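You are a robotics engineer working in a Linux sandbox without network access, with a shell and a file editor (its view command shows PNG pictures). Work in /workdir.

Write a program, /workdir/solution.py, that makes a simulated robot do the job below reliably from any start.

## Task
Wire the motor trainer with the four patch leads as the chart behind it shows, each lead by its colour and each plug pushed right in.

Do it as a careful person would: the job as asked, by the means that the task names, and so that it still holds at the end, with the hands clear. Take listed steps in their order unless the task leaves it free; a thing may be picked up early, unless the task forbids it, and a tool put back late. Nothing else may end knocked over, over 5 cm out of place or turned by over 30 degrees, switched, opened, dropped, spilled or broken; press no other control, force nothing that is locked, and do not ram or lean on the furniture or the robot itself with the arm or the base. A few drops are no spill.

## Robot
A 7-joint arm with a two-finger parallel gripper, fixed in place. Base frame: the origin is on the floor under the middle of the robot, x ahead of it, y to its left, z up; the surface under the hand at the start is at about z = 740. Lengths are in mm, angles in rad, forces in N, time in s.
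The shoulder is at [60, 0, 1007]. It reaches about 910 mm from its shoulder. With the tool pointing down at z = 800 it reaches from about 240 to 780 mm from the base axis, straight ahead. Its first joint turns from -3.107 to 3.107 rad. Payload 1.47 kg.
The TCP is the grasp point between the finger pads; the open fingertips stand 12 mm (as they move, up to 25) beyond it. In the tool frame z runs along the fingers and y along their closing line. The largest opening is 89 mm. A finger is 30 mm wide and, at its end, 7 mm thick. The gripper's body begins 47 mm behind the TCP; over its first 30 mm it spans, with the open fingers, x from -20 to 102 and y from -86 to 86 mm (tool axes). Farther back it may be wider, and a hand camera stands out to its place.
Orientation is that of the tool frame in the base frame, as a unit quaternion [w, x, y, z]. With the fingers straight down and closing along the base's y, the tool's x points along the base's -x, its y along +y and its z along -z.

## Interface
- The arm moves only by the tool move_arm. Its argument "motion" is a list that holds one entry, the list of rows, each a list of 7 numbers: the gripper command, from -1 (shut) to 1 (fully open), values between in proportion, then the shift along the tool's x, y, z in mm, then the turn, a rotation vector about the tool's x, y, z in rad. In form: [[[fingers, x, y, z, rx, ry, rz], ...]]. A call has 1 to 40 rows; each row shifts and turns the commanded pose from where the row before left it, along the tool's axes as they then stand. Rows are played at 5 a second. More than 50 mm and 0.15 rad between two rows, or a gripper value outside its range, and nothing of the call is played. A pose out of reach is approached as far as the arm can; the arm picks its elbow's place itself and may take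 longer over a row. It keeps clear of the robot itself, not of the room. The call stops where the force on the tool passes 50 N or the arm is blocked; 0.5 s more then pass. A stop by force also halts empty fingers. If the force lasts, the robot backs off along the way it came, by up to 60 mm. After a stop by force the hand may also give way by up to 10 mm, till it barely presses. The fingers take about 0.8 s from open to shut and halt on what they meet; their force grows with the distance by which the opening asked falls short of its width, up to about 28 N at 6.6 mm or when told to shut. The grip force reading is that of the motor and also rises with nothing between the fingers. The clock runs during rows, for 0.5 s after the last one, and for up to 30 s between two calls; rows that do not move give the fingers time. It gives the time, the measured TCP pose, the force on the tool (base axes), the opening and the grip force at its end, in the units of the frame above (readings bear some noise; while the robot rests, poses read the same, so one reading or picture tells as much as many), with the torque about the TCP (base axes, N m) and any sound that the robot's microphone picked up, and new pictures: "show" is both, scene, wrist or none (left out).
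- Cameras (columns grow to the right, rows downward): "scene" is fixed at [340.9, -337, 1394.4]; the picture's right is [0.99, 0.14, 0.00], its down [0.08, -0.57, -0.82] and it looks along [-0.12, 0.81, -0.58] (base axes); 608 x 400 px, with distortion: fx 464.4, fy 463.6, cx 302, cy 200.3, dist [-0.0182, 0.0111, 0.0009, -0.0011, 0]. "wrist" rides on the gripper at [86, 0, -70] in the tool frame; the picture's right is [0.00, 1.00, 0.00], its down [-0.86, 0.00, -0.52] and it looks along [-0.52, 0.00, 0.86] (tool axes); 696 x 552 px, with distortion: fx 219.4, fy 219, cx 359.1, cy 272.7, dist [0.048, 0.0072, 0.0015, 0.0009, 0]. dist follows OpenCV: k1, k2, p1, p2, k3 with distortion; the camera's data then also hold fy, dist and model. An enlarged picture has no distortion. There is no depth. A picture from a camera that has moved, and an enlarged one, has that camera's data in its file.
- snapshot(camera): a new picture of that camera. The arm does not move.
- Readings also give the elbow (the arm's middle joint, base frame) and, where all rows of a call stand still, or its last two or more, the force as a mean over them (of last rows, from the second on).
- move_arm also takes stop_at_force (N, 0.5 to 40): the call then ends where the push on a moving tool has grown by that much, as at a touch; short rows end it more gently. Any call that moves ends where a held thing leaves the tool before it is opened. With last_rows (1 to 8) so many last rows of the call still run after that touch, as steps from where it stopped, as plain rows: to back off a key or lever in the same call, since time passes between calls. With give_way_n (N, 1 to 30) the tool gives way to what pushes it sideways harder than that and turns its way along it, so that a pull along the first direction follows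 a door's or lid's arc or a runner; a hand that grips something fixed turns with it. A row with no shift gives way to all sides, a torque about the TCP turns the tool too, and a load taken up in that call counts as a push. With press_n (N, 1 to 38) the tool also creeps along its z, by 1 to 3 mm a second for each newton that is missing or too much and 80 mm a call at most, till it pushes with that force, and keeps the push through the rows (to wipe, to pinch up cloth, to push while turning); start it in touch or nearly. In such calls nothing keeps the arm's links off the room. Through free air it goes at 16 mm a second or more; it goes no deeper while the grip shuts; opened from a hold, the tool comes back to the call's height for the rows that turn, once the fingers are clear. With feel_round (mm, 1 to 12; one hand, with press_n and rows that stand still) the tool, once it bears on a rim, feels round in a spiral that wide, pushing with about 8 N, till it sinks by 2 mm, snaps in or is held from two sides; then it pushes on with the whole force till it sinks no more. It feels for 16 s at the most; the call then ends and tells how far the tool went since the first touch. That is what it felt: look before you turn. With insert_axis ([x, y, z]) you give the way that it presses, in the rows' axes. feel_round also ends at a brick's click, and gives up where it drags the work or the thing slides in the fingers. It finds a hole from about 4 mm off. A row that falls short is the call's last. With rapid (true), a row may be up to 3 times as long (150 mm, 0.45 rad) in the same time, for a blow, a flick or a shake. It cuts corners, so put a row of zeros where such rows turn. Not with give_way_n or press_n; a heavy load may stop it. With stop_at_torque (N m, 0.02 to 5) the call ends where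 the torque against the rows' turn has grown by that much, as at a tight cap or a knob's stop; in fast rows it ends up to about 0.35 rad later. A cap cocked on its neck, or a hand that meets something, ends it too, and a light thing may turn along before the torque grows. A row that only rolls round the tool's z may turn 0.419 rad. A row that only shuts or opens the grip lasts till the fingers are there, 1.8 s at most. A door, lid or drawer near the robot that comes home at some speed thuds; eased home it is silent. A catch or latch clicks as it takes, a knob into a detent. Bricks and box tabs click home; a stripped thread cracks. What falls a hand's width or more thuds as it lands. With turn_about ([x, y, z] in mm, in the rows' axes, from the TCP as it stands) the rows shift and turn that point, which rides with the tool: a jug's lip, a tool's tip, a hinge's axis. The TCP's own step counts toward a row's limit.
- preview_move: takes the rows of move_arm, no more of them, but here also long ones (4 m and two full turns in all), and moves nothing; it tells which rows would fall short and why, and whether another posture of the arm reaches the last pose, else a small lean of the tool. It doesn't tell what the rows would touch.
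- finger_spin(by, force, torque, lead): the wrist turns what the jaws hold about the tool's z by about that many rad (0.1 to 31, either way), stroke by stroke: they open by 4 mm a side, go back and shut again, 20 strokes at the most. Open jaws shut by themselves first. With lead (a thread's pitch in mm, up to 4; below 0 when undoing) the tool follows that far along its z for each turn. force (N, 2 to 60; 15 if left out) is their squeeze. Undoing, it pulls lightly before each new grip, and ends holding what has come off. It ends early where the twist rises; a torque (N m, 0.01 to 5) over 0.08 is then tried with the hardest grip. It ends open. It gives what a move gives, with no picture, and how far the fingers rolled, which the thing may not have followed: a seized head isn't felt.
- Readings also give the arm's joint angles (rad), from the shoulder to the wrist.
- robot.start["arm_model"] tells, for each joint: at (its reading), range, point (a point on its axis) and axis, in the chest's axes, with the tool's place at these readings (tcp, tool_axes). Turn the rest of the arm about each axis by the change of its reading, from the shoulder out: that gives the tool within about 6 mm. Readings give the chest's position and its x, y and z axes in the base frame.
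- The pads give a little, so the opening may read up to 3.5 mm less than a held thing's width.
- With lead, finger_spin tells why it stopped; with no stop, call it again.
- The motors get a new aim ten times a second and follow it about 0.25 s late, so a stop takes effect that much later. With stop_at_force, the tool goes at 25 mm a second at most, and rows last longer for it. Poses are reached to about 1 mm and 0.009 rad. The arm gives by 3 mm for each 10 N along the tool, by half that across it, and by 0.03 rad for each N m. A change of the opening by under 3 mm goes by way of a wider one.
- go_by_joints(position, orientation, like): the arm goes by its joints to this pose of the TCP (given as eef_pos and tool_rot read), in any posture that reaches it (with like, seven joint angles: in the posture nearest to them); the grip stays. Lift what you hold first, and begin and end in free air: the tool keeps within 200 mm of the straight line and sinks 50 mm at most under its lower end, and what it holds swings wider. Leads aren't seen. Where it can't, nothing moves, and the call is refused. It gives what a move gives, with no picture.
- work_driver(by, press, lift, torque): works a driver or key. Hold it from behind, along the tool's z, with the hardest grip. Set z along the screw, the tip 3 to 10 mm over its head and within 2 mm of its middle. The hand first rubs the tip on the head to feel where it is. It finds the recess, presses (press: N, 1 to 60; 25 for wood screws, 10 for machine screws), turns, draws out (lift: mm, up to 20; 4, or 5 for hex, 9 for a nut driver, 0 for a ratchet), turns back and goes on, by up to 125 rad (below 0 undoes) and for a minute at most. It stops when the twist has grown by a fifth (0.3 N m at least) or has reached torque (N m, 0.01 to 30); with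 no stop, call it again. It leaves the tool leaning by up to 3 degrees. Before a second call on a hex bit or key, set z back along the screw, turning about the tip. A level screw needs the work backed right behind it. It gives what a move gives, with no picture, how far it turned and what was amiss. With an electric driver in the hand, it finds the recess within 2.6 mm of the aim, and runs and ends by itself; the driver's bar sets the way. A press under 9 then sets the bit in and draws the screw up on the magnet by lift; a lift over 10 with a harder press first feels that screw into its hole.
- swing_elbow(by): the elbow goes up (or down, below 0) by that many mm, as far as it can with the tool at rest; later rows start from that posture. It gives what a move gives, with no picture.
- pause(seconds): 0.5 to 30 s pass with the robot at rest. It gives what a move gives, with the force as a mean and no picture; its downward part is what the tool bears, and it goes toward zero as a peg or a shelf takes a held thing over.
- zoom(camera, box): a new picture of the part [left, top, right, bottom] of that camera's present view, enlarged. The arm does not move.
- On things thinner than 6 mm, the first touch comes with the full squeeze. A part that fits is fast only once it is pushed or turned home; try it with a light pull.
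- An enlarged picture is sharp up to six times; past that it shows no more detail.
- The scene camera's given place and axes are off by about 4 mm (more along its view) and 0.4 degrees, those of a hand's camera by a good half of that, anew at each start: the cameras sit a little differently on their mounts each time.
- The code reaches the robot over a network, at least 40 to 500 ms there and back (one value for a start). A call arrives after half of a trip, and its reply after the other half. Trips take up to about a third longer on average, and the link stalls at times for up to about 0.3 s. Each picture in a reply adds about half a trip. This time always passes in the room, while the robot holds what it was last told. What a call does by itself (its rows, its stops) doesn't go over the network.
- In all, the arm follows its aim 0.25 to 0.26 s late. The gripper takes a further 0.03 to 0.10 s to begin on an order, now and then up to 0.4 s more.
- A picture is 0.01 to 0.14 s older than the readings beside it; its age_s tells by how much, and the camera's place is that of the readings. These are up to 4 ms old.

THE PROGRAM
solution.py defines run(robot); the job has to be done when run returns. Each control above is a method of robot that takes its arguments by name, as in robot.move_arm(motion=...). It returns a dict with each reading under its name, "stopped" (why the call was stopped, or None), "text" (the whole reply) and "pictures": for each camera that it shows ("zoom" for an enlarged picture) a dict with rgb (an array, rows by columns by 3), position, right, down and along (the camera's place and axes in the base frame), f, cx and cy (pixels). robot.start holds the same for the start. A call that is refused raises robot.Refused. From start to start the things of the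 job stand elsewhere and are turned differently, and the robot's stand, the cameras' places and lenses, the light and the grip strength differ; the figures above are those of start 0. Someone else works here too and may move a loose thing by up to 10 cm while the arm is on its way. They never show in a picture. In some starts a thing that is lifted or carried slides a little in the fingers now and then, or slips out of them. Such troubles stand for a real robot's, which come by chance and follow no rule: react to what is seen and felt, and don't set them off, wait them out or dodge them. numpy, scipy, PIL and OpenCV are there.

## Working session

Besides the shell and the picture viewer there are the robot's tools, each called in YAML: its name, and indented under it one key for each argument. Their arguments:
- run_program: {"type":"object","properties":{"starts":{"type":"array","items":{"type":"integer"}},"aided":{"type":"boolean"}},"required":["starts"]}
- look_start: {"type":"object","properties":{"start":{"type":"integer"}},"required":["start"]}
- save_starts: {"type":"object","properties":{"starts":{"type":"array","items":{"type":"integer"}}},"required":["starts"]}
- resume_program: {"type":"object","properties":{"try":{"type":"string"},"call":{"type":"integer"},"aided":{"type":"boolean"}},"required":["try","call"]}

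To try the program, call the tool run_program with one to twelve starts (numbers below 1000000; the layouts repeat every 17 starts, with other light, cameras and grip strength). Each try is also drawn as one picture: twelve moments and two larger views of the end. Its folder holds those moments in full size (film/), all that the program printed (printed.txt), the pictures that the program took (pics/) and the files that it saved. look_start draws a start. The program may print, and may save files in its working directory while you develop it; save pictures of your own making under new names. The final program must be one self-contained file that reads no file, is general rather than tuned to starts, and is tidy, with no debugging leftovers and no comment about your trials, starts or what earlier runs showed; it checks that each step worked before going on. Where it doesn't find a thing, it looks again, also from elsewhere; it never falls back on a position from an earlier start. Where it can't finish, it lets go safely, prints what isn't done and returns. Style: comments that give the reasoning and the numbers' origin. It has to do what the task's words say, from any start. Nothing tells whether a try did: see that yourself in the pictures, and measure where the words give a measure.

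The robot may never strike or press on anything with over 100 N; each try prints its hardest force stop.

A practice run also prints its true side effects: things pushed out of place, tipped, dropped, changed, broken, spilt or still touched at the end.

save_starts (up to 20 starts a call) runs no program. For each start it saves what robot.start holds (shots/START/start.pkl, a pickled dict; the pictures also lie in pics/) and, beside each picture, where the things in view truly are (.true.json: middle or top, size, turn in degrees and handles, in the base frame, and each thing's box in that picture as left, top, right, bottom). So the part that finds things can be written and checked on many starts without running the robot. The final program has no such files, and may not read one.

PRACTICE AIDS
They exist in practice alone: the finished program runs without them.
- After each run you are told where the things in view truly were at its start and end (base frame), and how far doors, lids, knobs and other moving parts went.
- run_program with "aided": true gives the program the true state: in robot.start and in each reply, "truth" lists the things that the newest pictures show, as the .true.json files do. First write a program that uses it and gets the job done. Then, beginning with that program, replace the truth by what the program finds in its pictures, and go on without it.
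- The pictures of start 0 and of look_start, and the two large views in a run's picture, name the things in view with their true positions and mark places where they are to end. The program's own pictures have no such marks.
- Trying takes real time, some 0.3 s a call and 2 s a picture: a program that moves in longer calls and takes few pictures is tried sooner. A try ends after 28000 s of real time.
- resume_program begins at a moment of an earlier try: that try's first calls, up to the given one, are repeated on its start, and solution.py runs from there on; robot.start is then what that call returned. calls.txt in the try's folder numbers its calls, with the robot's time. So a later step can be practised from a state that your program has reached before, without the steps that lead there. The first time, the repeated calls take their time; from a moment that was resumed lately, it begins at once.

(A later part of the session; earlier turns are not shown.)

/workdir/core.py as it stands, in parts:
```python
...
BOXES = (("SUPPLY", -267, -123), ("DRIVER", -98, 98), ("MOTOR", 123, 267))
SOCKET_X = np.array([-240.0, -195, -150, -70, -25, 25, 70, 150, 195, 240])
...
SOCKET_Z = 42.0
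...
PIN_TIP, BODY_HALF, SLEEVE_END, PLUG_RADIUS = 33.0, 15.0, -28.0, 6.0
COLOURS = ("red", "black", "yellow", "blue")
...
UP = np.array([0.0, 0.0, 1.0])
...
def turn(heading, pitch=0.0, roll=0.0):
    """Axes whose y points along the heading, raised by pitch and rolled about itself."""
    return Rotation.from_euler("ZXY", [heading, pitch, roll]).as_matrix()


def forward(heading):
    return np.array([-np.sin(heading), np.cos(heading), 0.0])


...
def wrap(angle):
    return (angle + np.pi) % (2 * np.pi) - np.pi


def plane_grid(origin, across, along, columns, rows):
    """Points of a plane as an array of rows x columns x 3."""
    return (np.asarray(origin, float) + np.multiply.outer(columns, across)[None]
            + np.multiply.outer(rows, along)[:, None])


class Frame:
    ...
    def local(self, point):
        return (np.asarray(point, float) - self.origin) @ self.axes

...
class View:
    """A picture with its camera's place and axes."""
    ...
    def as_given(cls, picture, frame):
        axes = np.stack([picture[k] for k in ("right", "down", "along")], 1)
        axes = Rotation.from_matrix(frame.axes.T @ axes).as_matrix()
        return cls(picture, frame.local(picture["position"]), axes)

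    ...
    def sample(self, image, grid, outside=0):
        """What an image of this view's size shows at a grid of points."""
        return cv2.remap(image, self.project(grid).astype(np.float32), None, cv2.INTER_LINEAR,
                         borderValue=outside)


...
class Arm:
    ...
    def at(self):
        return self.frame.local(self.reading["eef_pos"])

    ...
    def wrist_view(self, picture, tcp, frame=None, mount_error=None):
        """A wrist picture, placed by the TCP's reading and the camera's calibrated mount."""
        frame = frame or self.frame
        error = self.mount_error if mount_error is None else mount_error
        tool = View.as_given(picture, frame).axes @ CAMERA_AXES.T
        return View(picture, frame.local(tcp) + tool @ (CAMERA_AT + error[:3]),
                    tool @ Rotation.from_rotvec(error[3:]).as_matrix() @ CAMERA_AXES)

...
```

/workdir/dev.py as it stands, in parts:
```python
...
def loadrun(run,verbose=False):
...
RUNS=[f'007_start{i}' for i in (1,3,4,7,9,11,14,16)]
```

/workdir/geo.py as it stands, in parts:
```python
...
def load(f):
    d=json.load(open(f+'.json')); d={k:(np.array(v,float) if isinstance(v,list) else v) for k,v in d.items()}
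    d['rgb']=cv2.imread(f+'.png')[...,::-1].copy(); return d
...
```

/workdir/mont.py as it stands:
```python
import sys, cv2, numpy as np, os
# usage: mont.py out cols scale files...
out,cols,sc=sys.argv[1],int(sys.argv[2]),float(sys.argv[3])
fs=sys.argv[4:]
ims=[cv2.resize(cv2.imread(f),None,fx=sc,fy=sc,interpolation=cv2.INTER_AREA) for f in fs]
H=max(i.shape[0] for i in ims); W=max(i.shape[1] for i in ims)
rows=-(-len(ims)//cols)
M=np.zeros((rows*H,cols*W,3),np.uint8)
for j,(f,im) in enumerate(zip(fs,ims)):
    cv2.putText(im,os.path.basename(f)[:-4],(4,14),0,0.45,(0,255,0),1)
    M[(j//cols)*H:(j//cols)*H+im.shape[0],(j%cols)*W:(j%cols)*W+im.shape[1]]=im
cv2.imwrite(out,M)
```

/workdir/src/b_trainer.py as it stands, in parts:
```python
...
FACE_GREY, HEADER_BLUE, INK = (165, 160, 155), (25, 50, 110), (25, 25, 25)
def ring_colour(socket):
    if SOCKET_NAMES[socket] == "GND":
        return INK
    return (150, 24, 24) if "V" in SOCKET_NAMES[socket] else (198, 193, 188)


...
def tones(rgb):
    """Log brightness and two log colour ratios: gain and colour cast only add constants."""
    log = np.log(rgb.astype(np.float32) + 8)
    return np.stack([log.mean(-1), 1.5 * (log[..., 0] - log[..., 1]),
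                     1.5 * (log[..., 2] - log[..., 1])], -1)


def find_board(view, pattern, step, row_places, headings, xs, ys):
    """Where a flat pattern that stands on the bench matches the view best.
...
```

View /workdir/tmp/m.png

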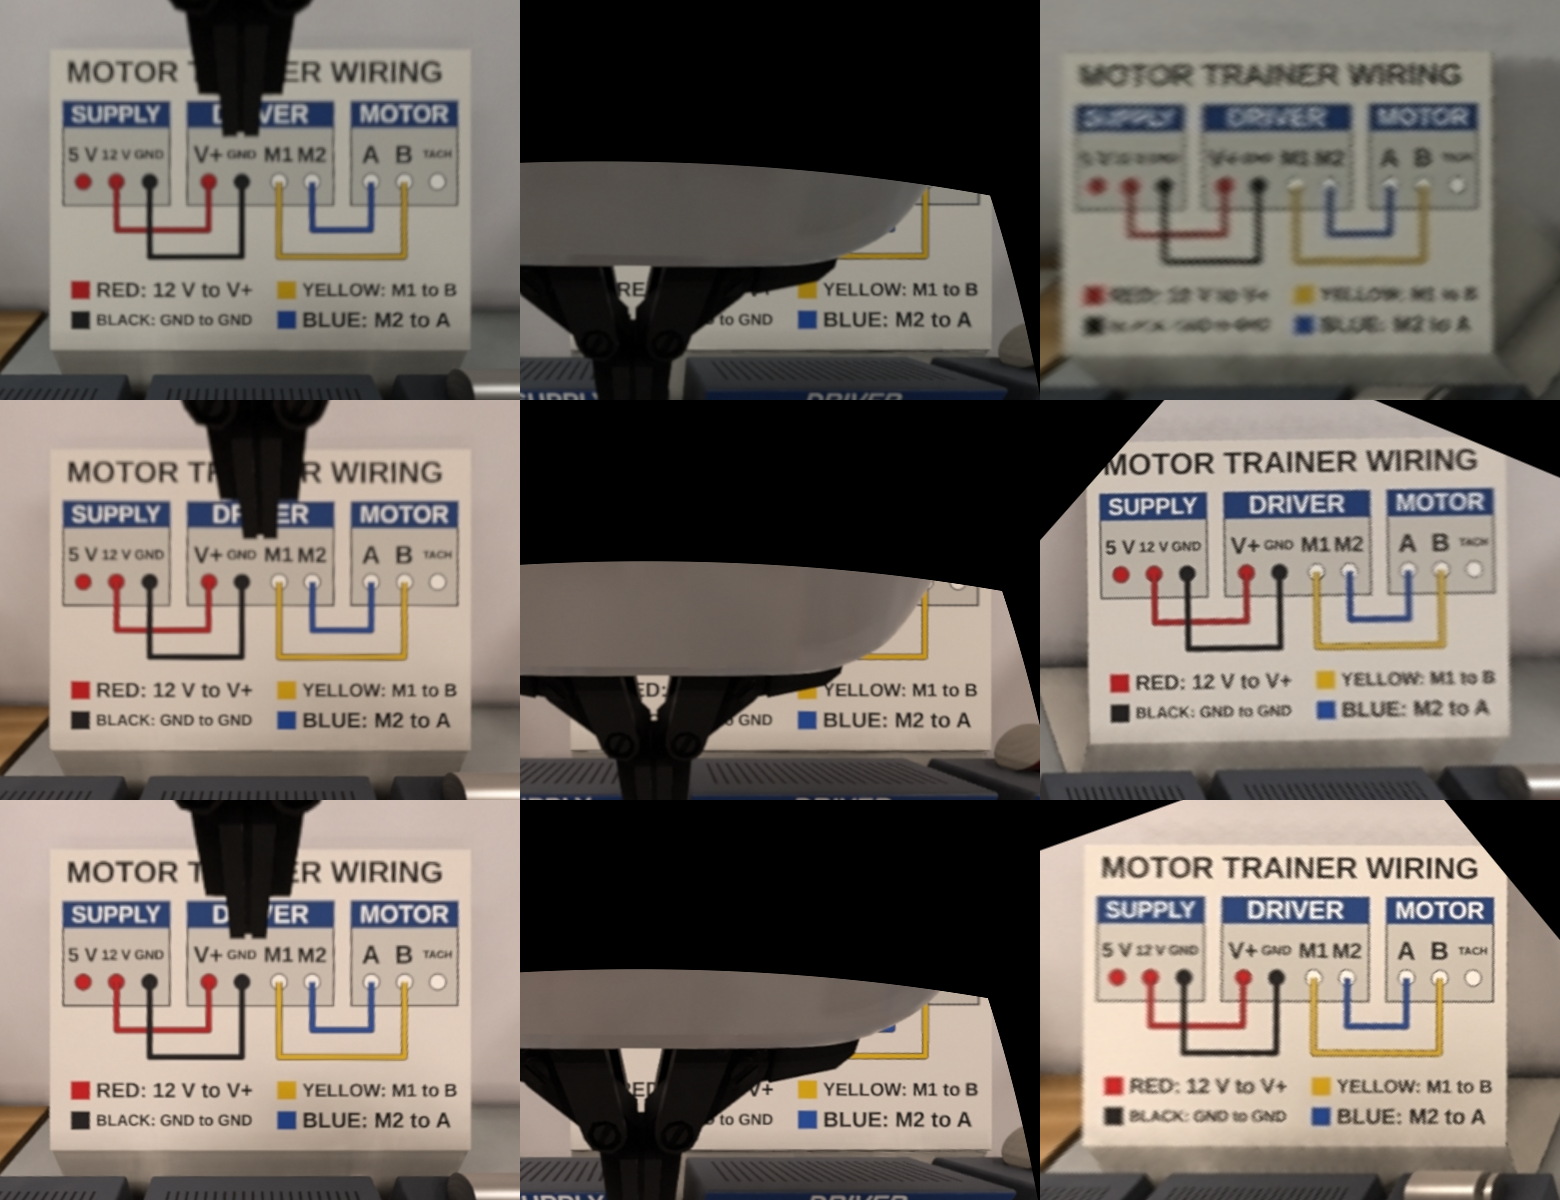

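```bash
cd /workdir && ls runs/004_start0/pics/*.png runs/005_start0/pics/*.png | xargs -n1 basename | tr '\n' ' '; python mont.py tmp/m.png 4 0.55 $(ls runs/005_start0/pics/*zoom*.png runs/004_start0/pics/*zoom*.png | head -16)
```

```text
000_scene.png 000_wrist.png 001_scene.png 001_wrist.png 003_wrist.png 008_scene.png 008_wrist.png 027_zoom.png 031_zoom.png 036_zoom.png 047_zoom.png 049_scene.png 049_wrist.png 050_scene.png 050_wrist.png 052_wrist.png 057_scene.png 057_wrist.png 060_zoom.png 063_zoom.png 065_scene.png 065_wrist.png 066_scene.png 066_wrist.png 068_wrist.png 074_scene.png 074_wrist.png 078_zoom.png 081_zoom.png 083_scene.png 083_wrist.png 084_scene.png 084_wrist.png 086_wrist.png 091_scene.png 091_wrist.png 094_zoom.png 097_zoom.png 099_scene.png 099_wrist.png 100_scene.png 100_wrist.png 000_scene.png 000_wrist.png 001_wrist.png 011_zoom.png 014_zoom.png 027_zoom.png 029_wrist.png 030_wrist.png 041_zoom.png 044_zoom.png 046_wrist.png 047_scene.png 047_wrist.png 048_zoom.png 049_wrist.png 055_wrist.png 057_wrist.png 058_wrist.png 059_wrist.png 061_wrist.png 062_wrist.png 063_wrist.png 068_zoom.png 071_zoom.png 073_wrist.png 074_wrist.png 085_zoom.png 088_zoom.png 090_wrist.png 091_scene.png 091_wrist.png 092_zoom.png 095_wrist.png 104_zoom.png 107_zoom.png 110_wrist.png 111_wrist.png 120_zoom.png 123_zoom.png 125_wrist.png 126_wrist.png 135_zoom.png 138_zoom.png 140_wrist.png 141_wrist.png 150_zoom.png 153_zoom.png 155_wrist.png 156_scene.png 156_wrist.png 157_zoom.png 
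```

View /workdir/tmp/m.png

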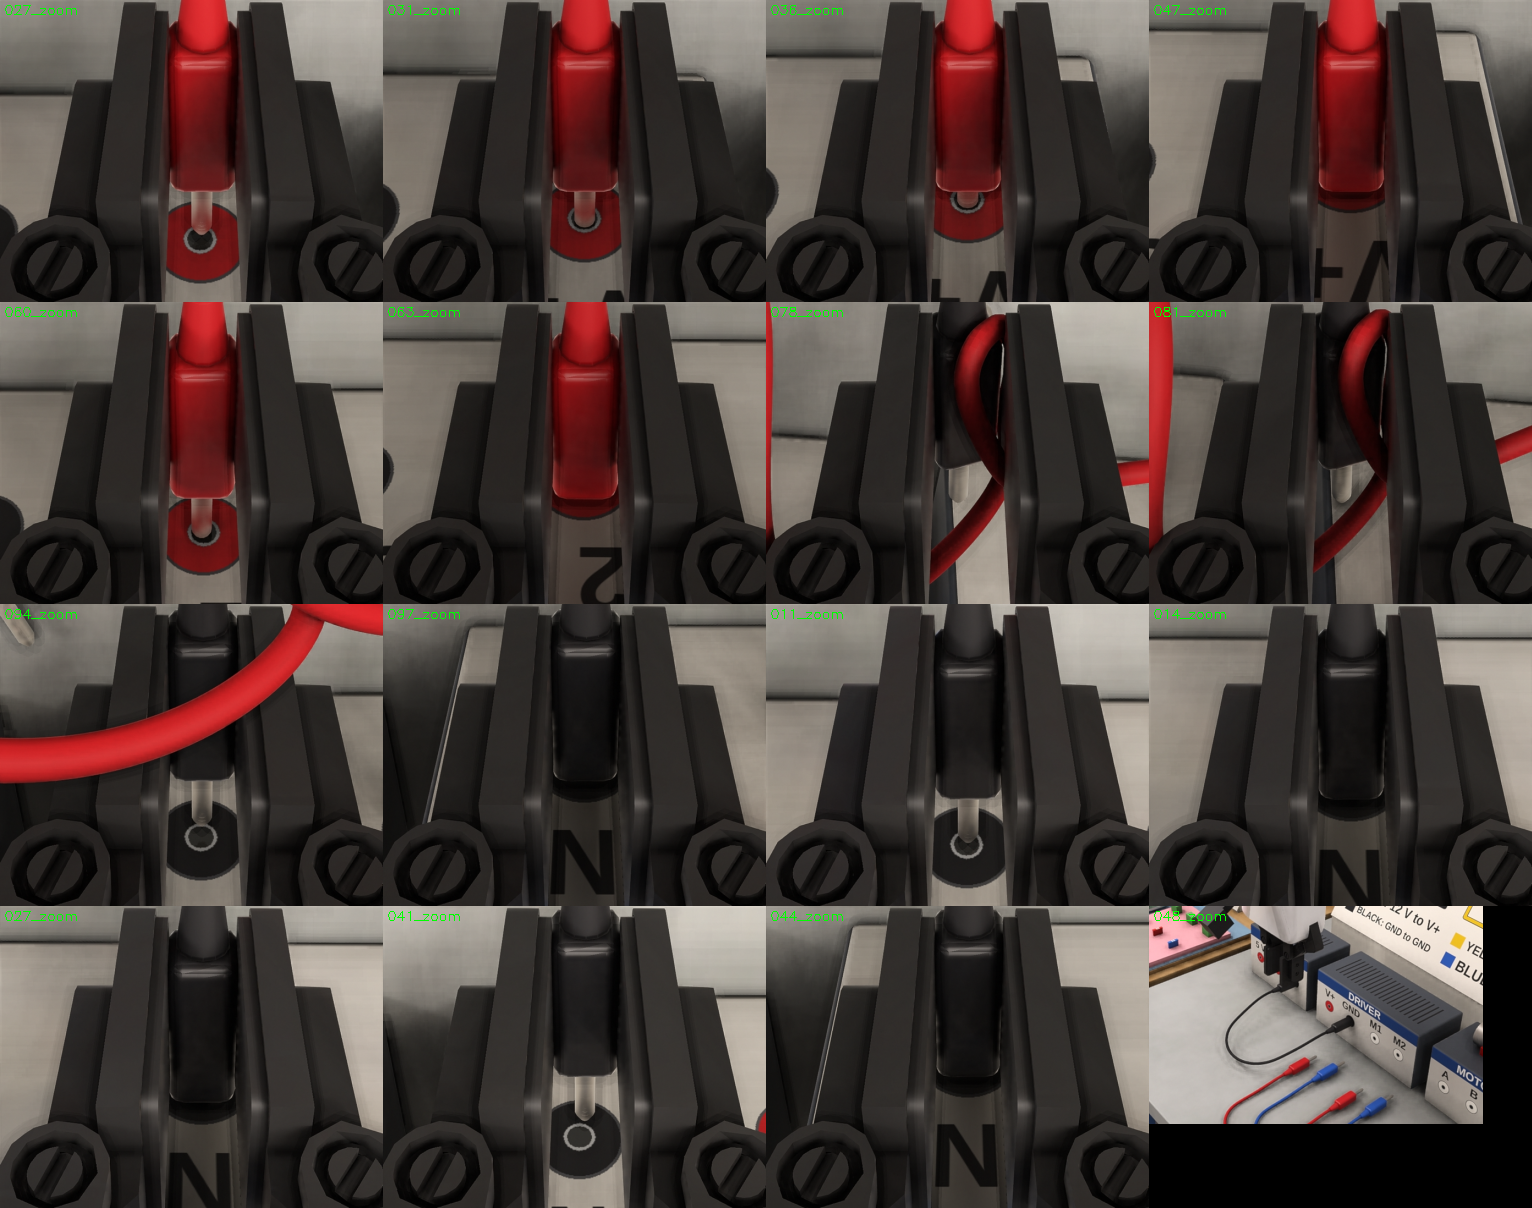

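```bash
cd /workdir && cat >> src/b_trainer.py <<'E'
def colour_of(light):
    """Index into COLOURS for RGB values given relative to a grey surround."""
    red, green, blue = np.moveaxis(np.log(light + 0.06), -1, 0)
    # A lead's brightest channel is e^1.5 times its darkest; half covered, still e^0.5.
    return np.select([blue - red > 0.38, (red - blue > 0.38) & (red + blue < 2 * green),
                      red - green > 0.33], [3, 2, 0], 1)


def read_chart(view):
    """{colour: its two sockets, left first} from a view in the bench frame, or None.

    The chart leans back by 30 degrees on a foot 90 mm high. It draws the boxes at 0.738 of
    their width, and each lead as a line that runs down from its sockets. Rows are mm up
    the chart: headers 223 to 249, panels from 145, sockets at 168.
    """
    scale, slope = 0.738, np.array([0, 0.5, 0.866])
    drawing = np.full((105, 408, 3), (198, 193, 188), np.uint8)         # rows 255 down to 150
    for _, left, right in BOXES:
        columns = slice(round(204 + scale * left), round(204 + scale * right))
        drawing[6:, columns], drawing[6:32, columns] = FACE_GREY, (55, 75, 125)
    for socket, x in enumerate(SOCKET_X):
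        cv2.circle(drawing, (round(204 + scale * x), 87), 8, ring_colour(socket), -1)
    score, middle, heading = find_board(
        view, cv2.resize(drawing, (136, 15), interpolation=cv2.INTER_AREA), 3,
        [(90 * UP + (251.5 - 7 * i) * slope)[1:] for i in range(15)],
        np.radians(np.arange(-12, 12.1, 1.5)), np.arange(-400, 400, 3), np.arange(60, 240, 3))
    if score < 0.55:
        return None
    axes, wiring = turn(heading), {colour: [] for colour in COLOURS}
    for socket, x in enumerate(SOCKET_X):
        grid = plane_grid(middle + 90 * UP, axes[:, 0], axes @ slope,
                          scale * x + np.arange(-12, 13), np.arange(129, 140))
        across = view.sample(view.rgb, grid).mean(0)
        light = across / np.percentile(across, 70, axis=0)
        darkest = light[light.min(1).argmin()]
        if darkest.min() < 0.75:
            wiring[COLOURS[colour_of(darkest)]].append(socket)
    return wiring if all(len(pair) == 2 for pair in wiring.values()) else None


E
cat > src/c_leads.py <<'E'
# ---------------------------------------------------------------- seeing the leads

# at: the middle of the body; socket: the one that its pin is in, if any.
Plug = namedtuple("Plug", "colour at heading pitch socket", defaults=(0.0, None))

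# What the hand covers in a wrist picture with the fingers up to 25 mm open, as tangents.
HAND_OUTLINE = np.array([(-0.2, 0.04), (0.2, 0.04), (0.36, 0.42), (0.95, 0.68), (1.6, 1.4),
                         (-1.6, 1.4), (-0.95, 0.68), (-0.36, 0.42)])
BODY_CORNERS = np.array([(x, y, z) for x in (-5.7, 5.7) for y in (-15, 15) for z in (-5.7, 5.7)])
SLEEVE_RIM = np.array([(radius * np.cos(a), y, radius * np.sin(a))
                       for y, radius in ((-15, 4.5), (-30, 2.3)) for a in np.arange(6) * np.pi / 3])


class Overhead:
    """A wrist view redrawn on the bench top at 1 px/mm, sorted into bare bench and leads."""

    CORNER, SIZE = np.array([-540, -420]), (1080, 416)

    def __init__(self, view):
        self.at = view.at
        grid = plane_grid((*self.CORNER, 0), (1, 0, 0), (0, 1, 0), *map(np.arange, self.SIZE))
        clear = np.ones(view.rgb.shape[:2], np.float32)
        cv2.fillPoly(clear, [(HAND_OUTLINE * view.lens[0, 0] + view.lens[:2, 2]).astype(int)], 0)
        # Farther than 60 degrees from straight below, a cable is thinner than two pixels.
        seen = (view.sample(clear, grid) > 0.99) & (np.linalg.norm(grid - self.at, axis=-1)
                                                   < 2 * self.at[2])
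        rgb = view.sample(view.rgb.astype(np.float32), grid)
        before_trainer = seen & (np.abs(grid[..., 0]) < 270) & (grid[..., 1] > -270)
        light = rgb / np.median(rgb[before_trainer], axis=0)
        # Every lead is at about 0.2 of the grey bench in its darkest channel, its shadow at
        # 0.7 or more. Closing over 27 mm gives the ground; what is wider is no lead.
        darkest = light.min(-1)
        ground = cv2.morphologyEx(cv2.blur(darkest, (3, 3)), cv2.MORPH_CLOSE, np.ones((27, 27)))
        seen &= ground > 0.55
        cover = np.clip((0.7 - darkest / np.clip(ground, 0.5, 1.15)) / 0.3, 0, 1) * seen
        kind = colour_of(light)
        self.bare = (seen - cover).astype(np.float32)
        self.leads = np.stack([cover * (kind == i) for i in range(4)], -1).astype(np.float32)

    def project(self, points):
        gain = self.at[2] / (self.at[2] - points[..., 2:])
        return self.at[:2] + (points[..., :2] - self.at[:2]) * gain - self.CORNER

    def level(self, image, corner, size, step, z):
        """What an image of this view shows on a level grid at the height z."""
        gain = step * self.at[2] / (self.at[2] - z)
        column, row = self.project(np.array([*corner, z]))
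        return cv2.warpAffine(image, np.array([[gain, 0, column], [0, gain, row]]), size,
                              flags=cv2.INTER_LINEAR | cv2.WARP_INVERSE_MAP)


class PlugFit:
    """Fits a plug's outline to the pixels of its colour near a place, in several views."""

    def __init__(self, views, colour, near):
        self.colour, self.patches = colour, []
        for view in views:
            middle = np.round(view.project(np.asarray(near, float)))
            shift = np.c_[np.eye(2), 60 - middle]
            own = cv2.warpAffine(view.leads, shift, (120, 120))[..., COLOURS.index(colour)]
            bare = cv2.warpAffine(view.bare, shift, (120, 120))
            if (own + bare)[45:75, 45:75].mean() > 0.3:
                # Sums along the rows turn a sum over an area into one round its outline.
                self.patches.append((view, middle - 59.5, np.cumsum(np.dstack([own, bare]), 1)))

    def covered(self, pose):
        """Own colour and bare bench within the outline, and its area, over all views."""
        total = np.zeros(3)
        axes = turn(*pose[3:])
        for view, corner, sums in self.patches:
            body, sleeve = (cv2.convexHull((view.project(pose[:3] + part @ axes.T) - corner)
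                                           .astype(np.float32)) for part in (BODY_CORNERS, SLEEVE_RIM))
            overlap = cv2.intersectConvexConvex(body, sleeve)[1]
            for outline, sign in ((body, 1), (sleeve, 1), (overlap, -1)):
                if outline is not None:
                    total += sign * sum_within(outline[:, 0], sums)
        return total

    def gain(self, pose):
        own, bare, _ = self.covered(np.asarray(pose, float))
        return own - bare

    def refine(self, pose, free=(0, 1, 2, 3, 4)):
        """The best plug near a pose (x, y, z, heading, pitch), and how well it fits, up to 1."""
        steps = np.diag([2.5, 2.5, 2.5, 0.15, 0.15])[list(free)]
        simplex = np.vstack([np.zeros(len(free)), np.eye(len(free))])
        best = minimize(lambda k: -self.gain(pose + k @ steps), simplex[0], method="Nelder-Mead",
                        options=dict(initial_simplex=simplex, xatol=0.04, fatol=1))
        pose = pose + best.x @ steps
        own, bare, area = self.covered(pose)
        fit = (own - bare) / max(own + bare, 0.5 * area, 1)
        return Plug(self.colour, pose[:3], wrap(pose[3]), pose[4]), fit


def sum_within(outline, row_sums):
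    """The sums of an image's channels within a polygon, and its area (Green's theorem)."""
    edges = np.roll(outline, -1, 0) - outline
    points = outline[:, None] + edges[:, None] * ((np.arange(16, dtype="f") + 0.5) / 16)[:, None]
    values = cv2.remap(row_sums, points, None, cv2.INTER_LINEAR, borderMode=cv2.BORDER_REPLICATE)
    return np.abs(edges[:, 1] @ np.dstack([values, points[..., 0]]).mean(1))


class Survey:
    """The leads in 3-D: points of each, its plugs, and which lies on which."""

    CORNER, SIZE, STEP, HEIGHTS = np.array([-400, -330]), (400, 164), 2, np.arange(2, 84, 2)

    def __init__(self, views):
        self.views = views
        self.points, self.loose, self.plugged = {}, [], {}
        solid = self.carve()
        for index, colour in enumerate(COLOURS):
            self.points[colour] = self.places(np.argwhere(solid[..., index]))
            self.find_plugged(colour)
            self.find_loose(colour, solid[..., index])

    def places(self, cells):
        return np.c_[self.CORNER + self.STEP * cells[:, :0:-1], self.HEIGHTS[cells[:, 0]]]

    def carve(self):
        """A cell is a lead's if two views show its colour there and hardly any the bench."""
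        solid = []
        for z in self.HEIGHTS:
            grid = (self.CORNER, self.SIZE, self.STEP, z)
            own = sum(view.level(view.leads, *grid) for view in self.views)
            bare = sum(view.level(view.bare, *grid) ** 2 for view in self.views)
            solid.append((own > 1.3) & (own > 4 * bare[..., None]))
        return np.array(solid)

    def find_plugged(self, colour):
        for socket, x in enumerate(SOCKET_X):
            rear = np.array([x, -2 * BODY_HALF, SOCKET_Z])
            if (np.linalg.norm(self.points[colour] - rear, axis=1) < 6).sum() > 40:
                plug, fit = PlugFit(self.views, colour, rear).refine(
                    np.array([x, -BODY_HALF, SOCKET_Z, 0, 0]), free=[1])
                if fit > 0.6:
                    self.plugged[socket] = plug._replace(socket=socket)

    def find_loose(self, colour, solid):
        """Fit plugs where the lead is thick: a cable fills a fifth of a 10 mm cube."""
        fill = ndimage.uniform_filter(solid.astype(np.float32), 5)
        cells = np.argwhere(fill > 0.55)
        thick = self.places(cells[np.argsort(-ndimage.uniform_filter(fill, 5, mode="constant")[tuple(cells.T)])])
        plugged = [plug for plug in self.plugged.values() if plug.colour == colour]
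        for plug in plugged:
            thick = thick[np.linalg.norm(thick - plug.at, axis=1) > 30]
        found = []
        while len(thick) and len(found) < 6 and len(plugged) < 2:
            fitter = PlugFit(self.views, colour, thick[0])
            near = np.linalg.norm(thick - thick[0], axis=1) < 22
            middle = thick[near].mean(0)
            heading = max(np.arange(12) * np.pi / 12, key=lambda h: fitter.gain([*middle, h, 0]))
            found.append(max((fitter.refine(np.array([*middle, h, 0])) for h in (heading, heading - np.pi)),
                             key=lambda result: result[1]))
            thick = thick[~near]
        self.dbg = getattr(self, "dbg", []) + found #DBG
        plugs = []
        for plug, fit in sorted(found, key=lambda result: -result[1]):
            if fit > 0.6 and all(np.linalg.norm(plug.at - other.at) > 11 for other in plugs):
                plugs.append(plug)
        self.loose += plugs[:2 - len(plugged)]


E
cat > build.sh <<'E'
cat src/a_base.py src/b_trainer.py src/c_leads.py src/d_*.py src/e_arm.py src/f_*.py 2>/dev/null > core.py
E
sh build.sh
cat >> dev.py <<'E'
PAL=np.array([(255,40,40),(0,0,0),(230,200,0),(40,80,255)],float)
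def draw_over(o):
    return (o.bare[...,None]*np.array([230,230,230])+o.leads@PAL+(1-o.bare-o.leads.sum(-1))[...,None]*np.array([120,160,120]))[::-1].clip(0,255).astype(np.uint8)
def draw_survey(s,sc=1):
    im=np.full((330+90,800,3),235,np.uint8)
    for i,c in enumerate(COLOURS):
        for x,y,z in s.points[c].astype(int):
            im[90-y-1:90-y+1,x+400:x+402]=PAL[i]; im[86-z:88-z,x+400:x+402]=PAL[i]
    im[89]=128
    for x in SOCKET_X: cv2.circle(im,(int(x+400),92),3,(0,150,0),-1)
    for p in s.loose+list(s.plugged.values()):
        A=turn(p.heading,p.pitch); q=p.at+np.array([(-6,-15,0),(-6,15,0),(0,15,0),(0,33,0),(0,15,0),(6,15,0),(6,-15,0)])@A.T
        cv2.polylines(im,[np.c_[q[:,0]+400,90-q[:,1]].round().astype(np.int32)],True,(0,200,0),1)
    return im
def true_plugs(frame,T):
    out=[]
    for t in T:
        if 'plug' in t['name']:
            h=wrap(np.radians(t['yaw'])-frame.heading); out.append((t['name'],frame.local(t['centre'])-2.5*forward(h),h,t.get('tilt')))
    return out
E
cat > tmp/t2.py <<'E'
import sys; sys.path.insert(0,'.')
from dev import *
import geo
ims=[]
for r in RUNS:
    arm,shots,T,ok=loadrun(r)
    print(r,read_chart(arm.wrist_view(*shots[0]))=={'red':[1,3],'black':[2,4],'yellow':[5,8],'blue':[6,7]},read_chart(View.as_given(geo.load(f'runs/{r}/pics/000_scene'),arm.frame)))
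    t=time.time(); vs=[Overhead(arm.wrist_view(*s)) for s in shots[1:7]]; t1=time.time(); s=Survey(vs); print(' t',round(t1-t,1),round(time.time()-t1,1),[(p.colour[:3],round(f,2)) for p,f in s.dbg])
    tp=true_plugs(arm.frame,T)
    for p in s.loose:
        n,a,h,tl=min(tp,key=lambda q:np.linalg.norm(q[1]-p.at)); print('  ',p.colour,np.round((p.at-a)@turn(h),1),round(np.degrees(wrap(p.heading-h))),round(np.degrees(p.pitch)),'|',round(a[2],1),tl)
    ims.append(draw_survey(s))
    if r==RUNS[0]: cv2.imwrite('tmp/o.png',np.vstack([np.hstack([draw_over(v) for v in vs[i:i+2]]) for i in (0,2,4)])[...,::-1])
cv2.imwrite('tmp/m.png',np.vstack([np.hstack(ims[i:i+2]) for i in range(0,8,2)])[...,::-1])
E
python tmp/t2.py 2>&1 | sed 's/np.float64//g'
```

```text
007_start1 True None
 t 0.6 3.1 [('red', (0.78)), ('red', (0.81)), ('red', (0.77)), ('red', (0.23)), ('red', (0.81)), ('red', (0.2)), ('bla', (0.88)), ('bla', (0.87)), ('bla', (0.53)), ('bla', (0.53)), ('bla', (0.53)), ('bla', (0.88)), ('yel', (0.75)), ('yel', (0.75)), ('yel', (0.68)), ('yel', (0.65)), ('yel', (0.7)), ('yel', (0.43)), ('blu', (0.77)), ('blu', (0.72)), ('blu', (0.66)), ('blu', (0.59)), ('blu', (0.62)), ('blu', (0.42))]
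   red [-0.1  0.3 -1.7] 1 -1 | 6.6 90
   red [ 0.8 -0.5 -0.7] 0 -1 | 6.6 89
   black [ 2.5 -2.8  0.8] -1 2 | 6.6 90
   black [ 1.  -2.4  1.9] 0 1 | 6.6 90
   yellow [-0.3  0.2 -3. ] 0 -3 | 6.6 90
   yellow [-0.9  0.  -2.9] 0 -3 | 6.6 90
   blue [ 0.1 -0.  -1.1] 1 -2 | 6.6 89
   blue [ 0.2  0.9 -2.1] 1 -2 | 6.6 90
007_start3 True None
 t 0.5 2.7 [('red', (0.88)), ('red', (0.9)), ('red', (0.88)), ('red', (0.9)), ('bla', (0.86)), ('bla', (0.88)), ('bla', (0.52)), ('bla', (0.53)), ('bla', (0.86)), ('bla', (0.51)), ('yel', (0.86)), ('yel', (0.87)), ('yel', (0.83)), ('yel', (0.81)), ('yel', (0.78)), ('yel', (0.61)), ('blu', (0.82)), ('blu', (0.86)), ('blu', (0.77)), ('blu', (0.79)), ('blu', (0.78)), ('blu', (0.65))]
   red [ 1.2  1.3 -1.3] 0 2 | 5.8 90
   red [ 1.1  0.4 -1.3] -1 -1 | 5.8 90
   black [-0.1  0.9 -1.5] 0 -2 | 5.8 90
   black [-0.4  0.8 -1.1] 1 -2 | 5.8 90
   yellow [ 0.6  1.  -1.6] 0 -2 | 5.8 90
   yellow [ 1.3  1.5 -1.8] 1 -1 | 5.8 90
   blue [ 1.  -0.5 -1.4] 0 -1 | 5.8 90
   blue [ 171.  -111.8    3.9] -18 10 | 5.8 90
007_start4 True {'red': [1, 3], 'black': [2, 4], 'yellow': [5, 8], 'blue': [6, 7]}
 t 0.5 2.8 [('red', (0.88)), ('red', (0.89)), ('red', (0.88)), ('red', (0.89)), ('red', (0.12)), ('bla', (0.81)), ('bla', (0.87)), ('bla', (0.49)), ('bla', (0.81)), ('bla', (0.52)), ('bla', (0.5)), ('yel', (0.93)), ('yel', (0.91)), ('yel', (0.78)), ('yel', (0.78)), ('yel', (0.73)), ('yel', (0.56)), ('blu', (0.81)), ('blu', (0.83)), ('blu', (0.85)), ('blu', (0.79)), ('blu', (0.74)), ('blu', (0.78))]
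   red [ 0.5  0.4 -1.7] -1 2 | 6.0 90
   red [ 0.3  0.8 -1.6] -1 -1 | 6.0 90
   black [ 0.4  0.7 -1.3] -1 -2 | 6.0 89
   black [ 0.6  0.6 -1.6] 0 -1 | 6.0 90
   yellow [-1.7 -0.8 -0.2] 3 2 | 6.0 90
   yellow [-1.3 -1.2  0.9] 4 6 | 6.0 90
   blue [ 0.7  0.2 -1.5] 0 -2 | 6.0 90
   blue [40.7 78.5 -0. ] 38 5 | 6.0 90
007_start7 True None
 t 0.5 3.1 [('red', (0.9)), ('red', (0.87)), ('red', (0.9)), ('red', (0.87)), ('red', (-0.06)), ('bla', (0.83)), ('bla', (0.83)), ('bla', (0.5)), ('bla', (0.41)), ('bla', (0.83)), ('bla', (0.83)), ('yel', (0.86)), ('yel', (0.84)), ('yel', (0.86)), ('yel', (0.84)), ('yel', (0.84)), ('yel', (0.84)), ('blu', (0.78)), ('blu', (0.79)), ('blu', (0.84)), ('blu', (0.79)), ('blu', (0.67)), ('blu', (0.78))]
   red [ 1.2  1.1 -1.7] -1 -1 | 6.2 90
   red [ 1.   1.2 -1.9] 0 0 | 6.2 90
   black [-1.1  0.8 -2.2] 0 -3 | 6.2 90
   black [-0.9  1.  -1.8] 1 -2 | 6.2 90
   yellow [ 0.8  1.2 -2.5] 0 -1 | 6.2 90
   yellow [ 0.9  0.3 -4.1] -1 -2 | 6.2 90
   blue [-0.4  1.3 -1.5] 0 -3 | 6.2 89
   blue [211.6 -36.8   1.1] -3 16 | 6.2 90
007_start9 True {'red': [1, 3], 'black': [2, 4], 'yellow': [5, 8], 'blue': [6, 7]}
 t 0.5 2.7 [('red', (0.83)), ('red', (0.79)), ('red', (0.79)), ('red', (0.83)), ('bla', (0.81)), ('bla', (0.84)), ('bla', (0.41)), ('bla', (0.81)), ('bla', (0.42)), ('bla', (0.42)), ('yel', (0.78)), ('yel', (0.84)), ('yel', (0.76)), ('yel', (0.6)), ('yel', (0.77)), ('yel', (0.51)), ('blu', (0.71)), ('blu', (0.65)), ('blu', (0.7)), ('blu', (0.69)), ('blu', (0.64)), ('blu', (0.57))]
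   red [ 0.6  0.2 -1.3] 0 -1 | 5.8 90
   red [ 0.4 -0.2 -1.5] 0 -1 | 5.8 90
   black [-0.5  1.2 -1.5] 0 -1 | 5.8 90
   black [ 0.1  0.  -1.3] 0 -1 | 5.8 90
   yellow [ 0.  -0.4 -2.1] 0 -1 | 5.8 90
   yellow [-0.1  0.7 -2.2] -2 -5 | 5.8 90
   blue [ 78.  -24.    6.6] 151 21 | 5.8 90
   blue [ 0.1  0.4 -1.5] 0 -2 | 5.8 90
007_start11 True {'red': [1, 3], 'black': [2, 4], 'yellow': [5, 8], 'blue': [6, 7]}
 t 0.5 2.7 [('red', (0.84)), ('red', (0.89)), ('red', (0.84)), ('red', (0.89)), ('bla', (0.71)), ('bla', (0.52)), ('bla', (0.95)), ('bla', (0.71)), ('bla', (0.69)), ('bla', (0.44)), ('yel', (0.83)), ('yel', (0.84)), ('yel', (0.76)), ('yel', (0.78)), ('yel', (0.77)), ('yel', (0.78)), ('blu', (0.82)), ('blu', (0.84)), ('blu', (0.77)), ('blu', (0.73)), ('blu', (0.82)), ('blu', (0.83))]
   red [-0.4  0.7 -1.3] 0 0 | 5.7 90
   red [-0.6  0.4 -1. ] 0 0 | 5.7 90
   black [ 0.7  0.7 -0.4] -1 0 | 5.7 90
   black [-0.2  0.9 -1.1] 0 -3 | 5.7 90
   yellow [ 0.7  0.4 -2.4] 0 -2 | 5.7 90
   yellow [ 0.5  1.1 -2.3] 0 -1 | 5.7 90
   blue [126.3  27.6  -0.4] 8 4 | 5.7 90
   blue [ 1.8  0.5 -2.4] 1 -1 | 5.7 90
007_start14 True {'red': [1, 3], 'black': [2, 4], 'yellow': [5, 8], 'blue': [6, 7]}
 t 0.5 2.6 [('red', (0.91)), ('red', (0.86)), ('red', (0.91)), ('red', (0.86)), ('bla', (0.81)), ('bla', (0.54)), ('bla', (0.76)), ('bla', (0.85)), ('bla', (0.53)), ('bla', (0.81)), ('yel', (0.81)), ('yel', (0.82)), ('yel', (0.8)), ('yel', (0.82)), ('yel', (0.8)), ('yel', (0.63)), ('blu', (0.82)), ('blu', (0.8)), ('blu', (0.83)), ('blu', (0.84)), ('blu', (0.8)), ('blu', (0.83))]
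   red [ 0.5  0.4 -0.8] -1 0 | 5.7 90
   red [ 0.4  0.4 -1.2] 0 2 | 5.7 90
   black [ 0.   1.6 -2. ] -1 -3 | 5.7 89
   black [ 0.4  0.4 -1.4] 0 -1 | 5.7 90
   yellow [ 93.9 -16.5   0.6] -7 1 | 5.7 90
   yellow [-0.2  0.1 -1.7] 0 -2 | 5.7 90
   blue [-0.8  1.  -1.5] 1 -1 | 5.7 90
   blue [-0.2  0.4 -1.4] 0 -1 | 5.7 90
007_start16 True {'red': [1, 3], 'black': [2, 4], 'yellow': [5, 8], 'blue': [6, 7]}
 t 0.5 3.0 [('red', (0.83)), ('red', (0.84)), ('red', (0.83)), ('red', (0.22)), ('red', (0.41)), ('red', (0.18)), ('bla', (0.95)), ('bla', (0.94)), ('bla', (0.61)), ('bla', (0.95)), ('bla', (0.43)), ('bla', (0.67)), ('yel', (0.76)), ('yel', (0.82)), ('yel', (0.66)), ('yel', (0.7)), ('yel', (0.7)), ('yel', (0.72)), ('blu', (0.77)), ('blu', (0.73)), ('blu', (0.82)), ('blu', (0.72)), ('blu', (0.77)), ('blu', (0.72))]
   red [-0.6  1.2 -1.6] 0 -2 | 5.9 89
   red [ 0.1  1.4 -1.8] 0 -1 | 5.9 90
   black [ 1.5  1.  -1.2] 0 1 | 5.9 90
   black [ 1.3  0.2 -1.7] -1 6 | 5.9 90
   yellow [-1.3  0.1 -1.4] -1 -3 | 5.9 90
   yellow [-0.2  0.5 -1.8] -4 -6 | 5.9 90
   blue [-0.3  1.  -1.9] 0 -2 | 5.9 90
   blue [ 80.2 -38.5   1.4] -6 12 | 5.9 90
```

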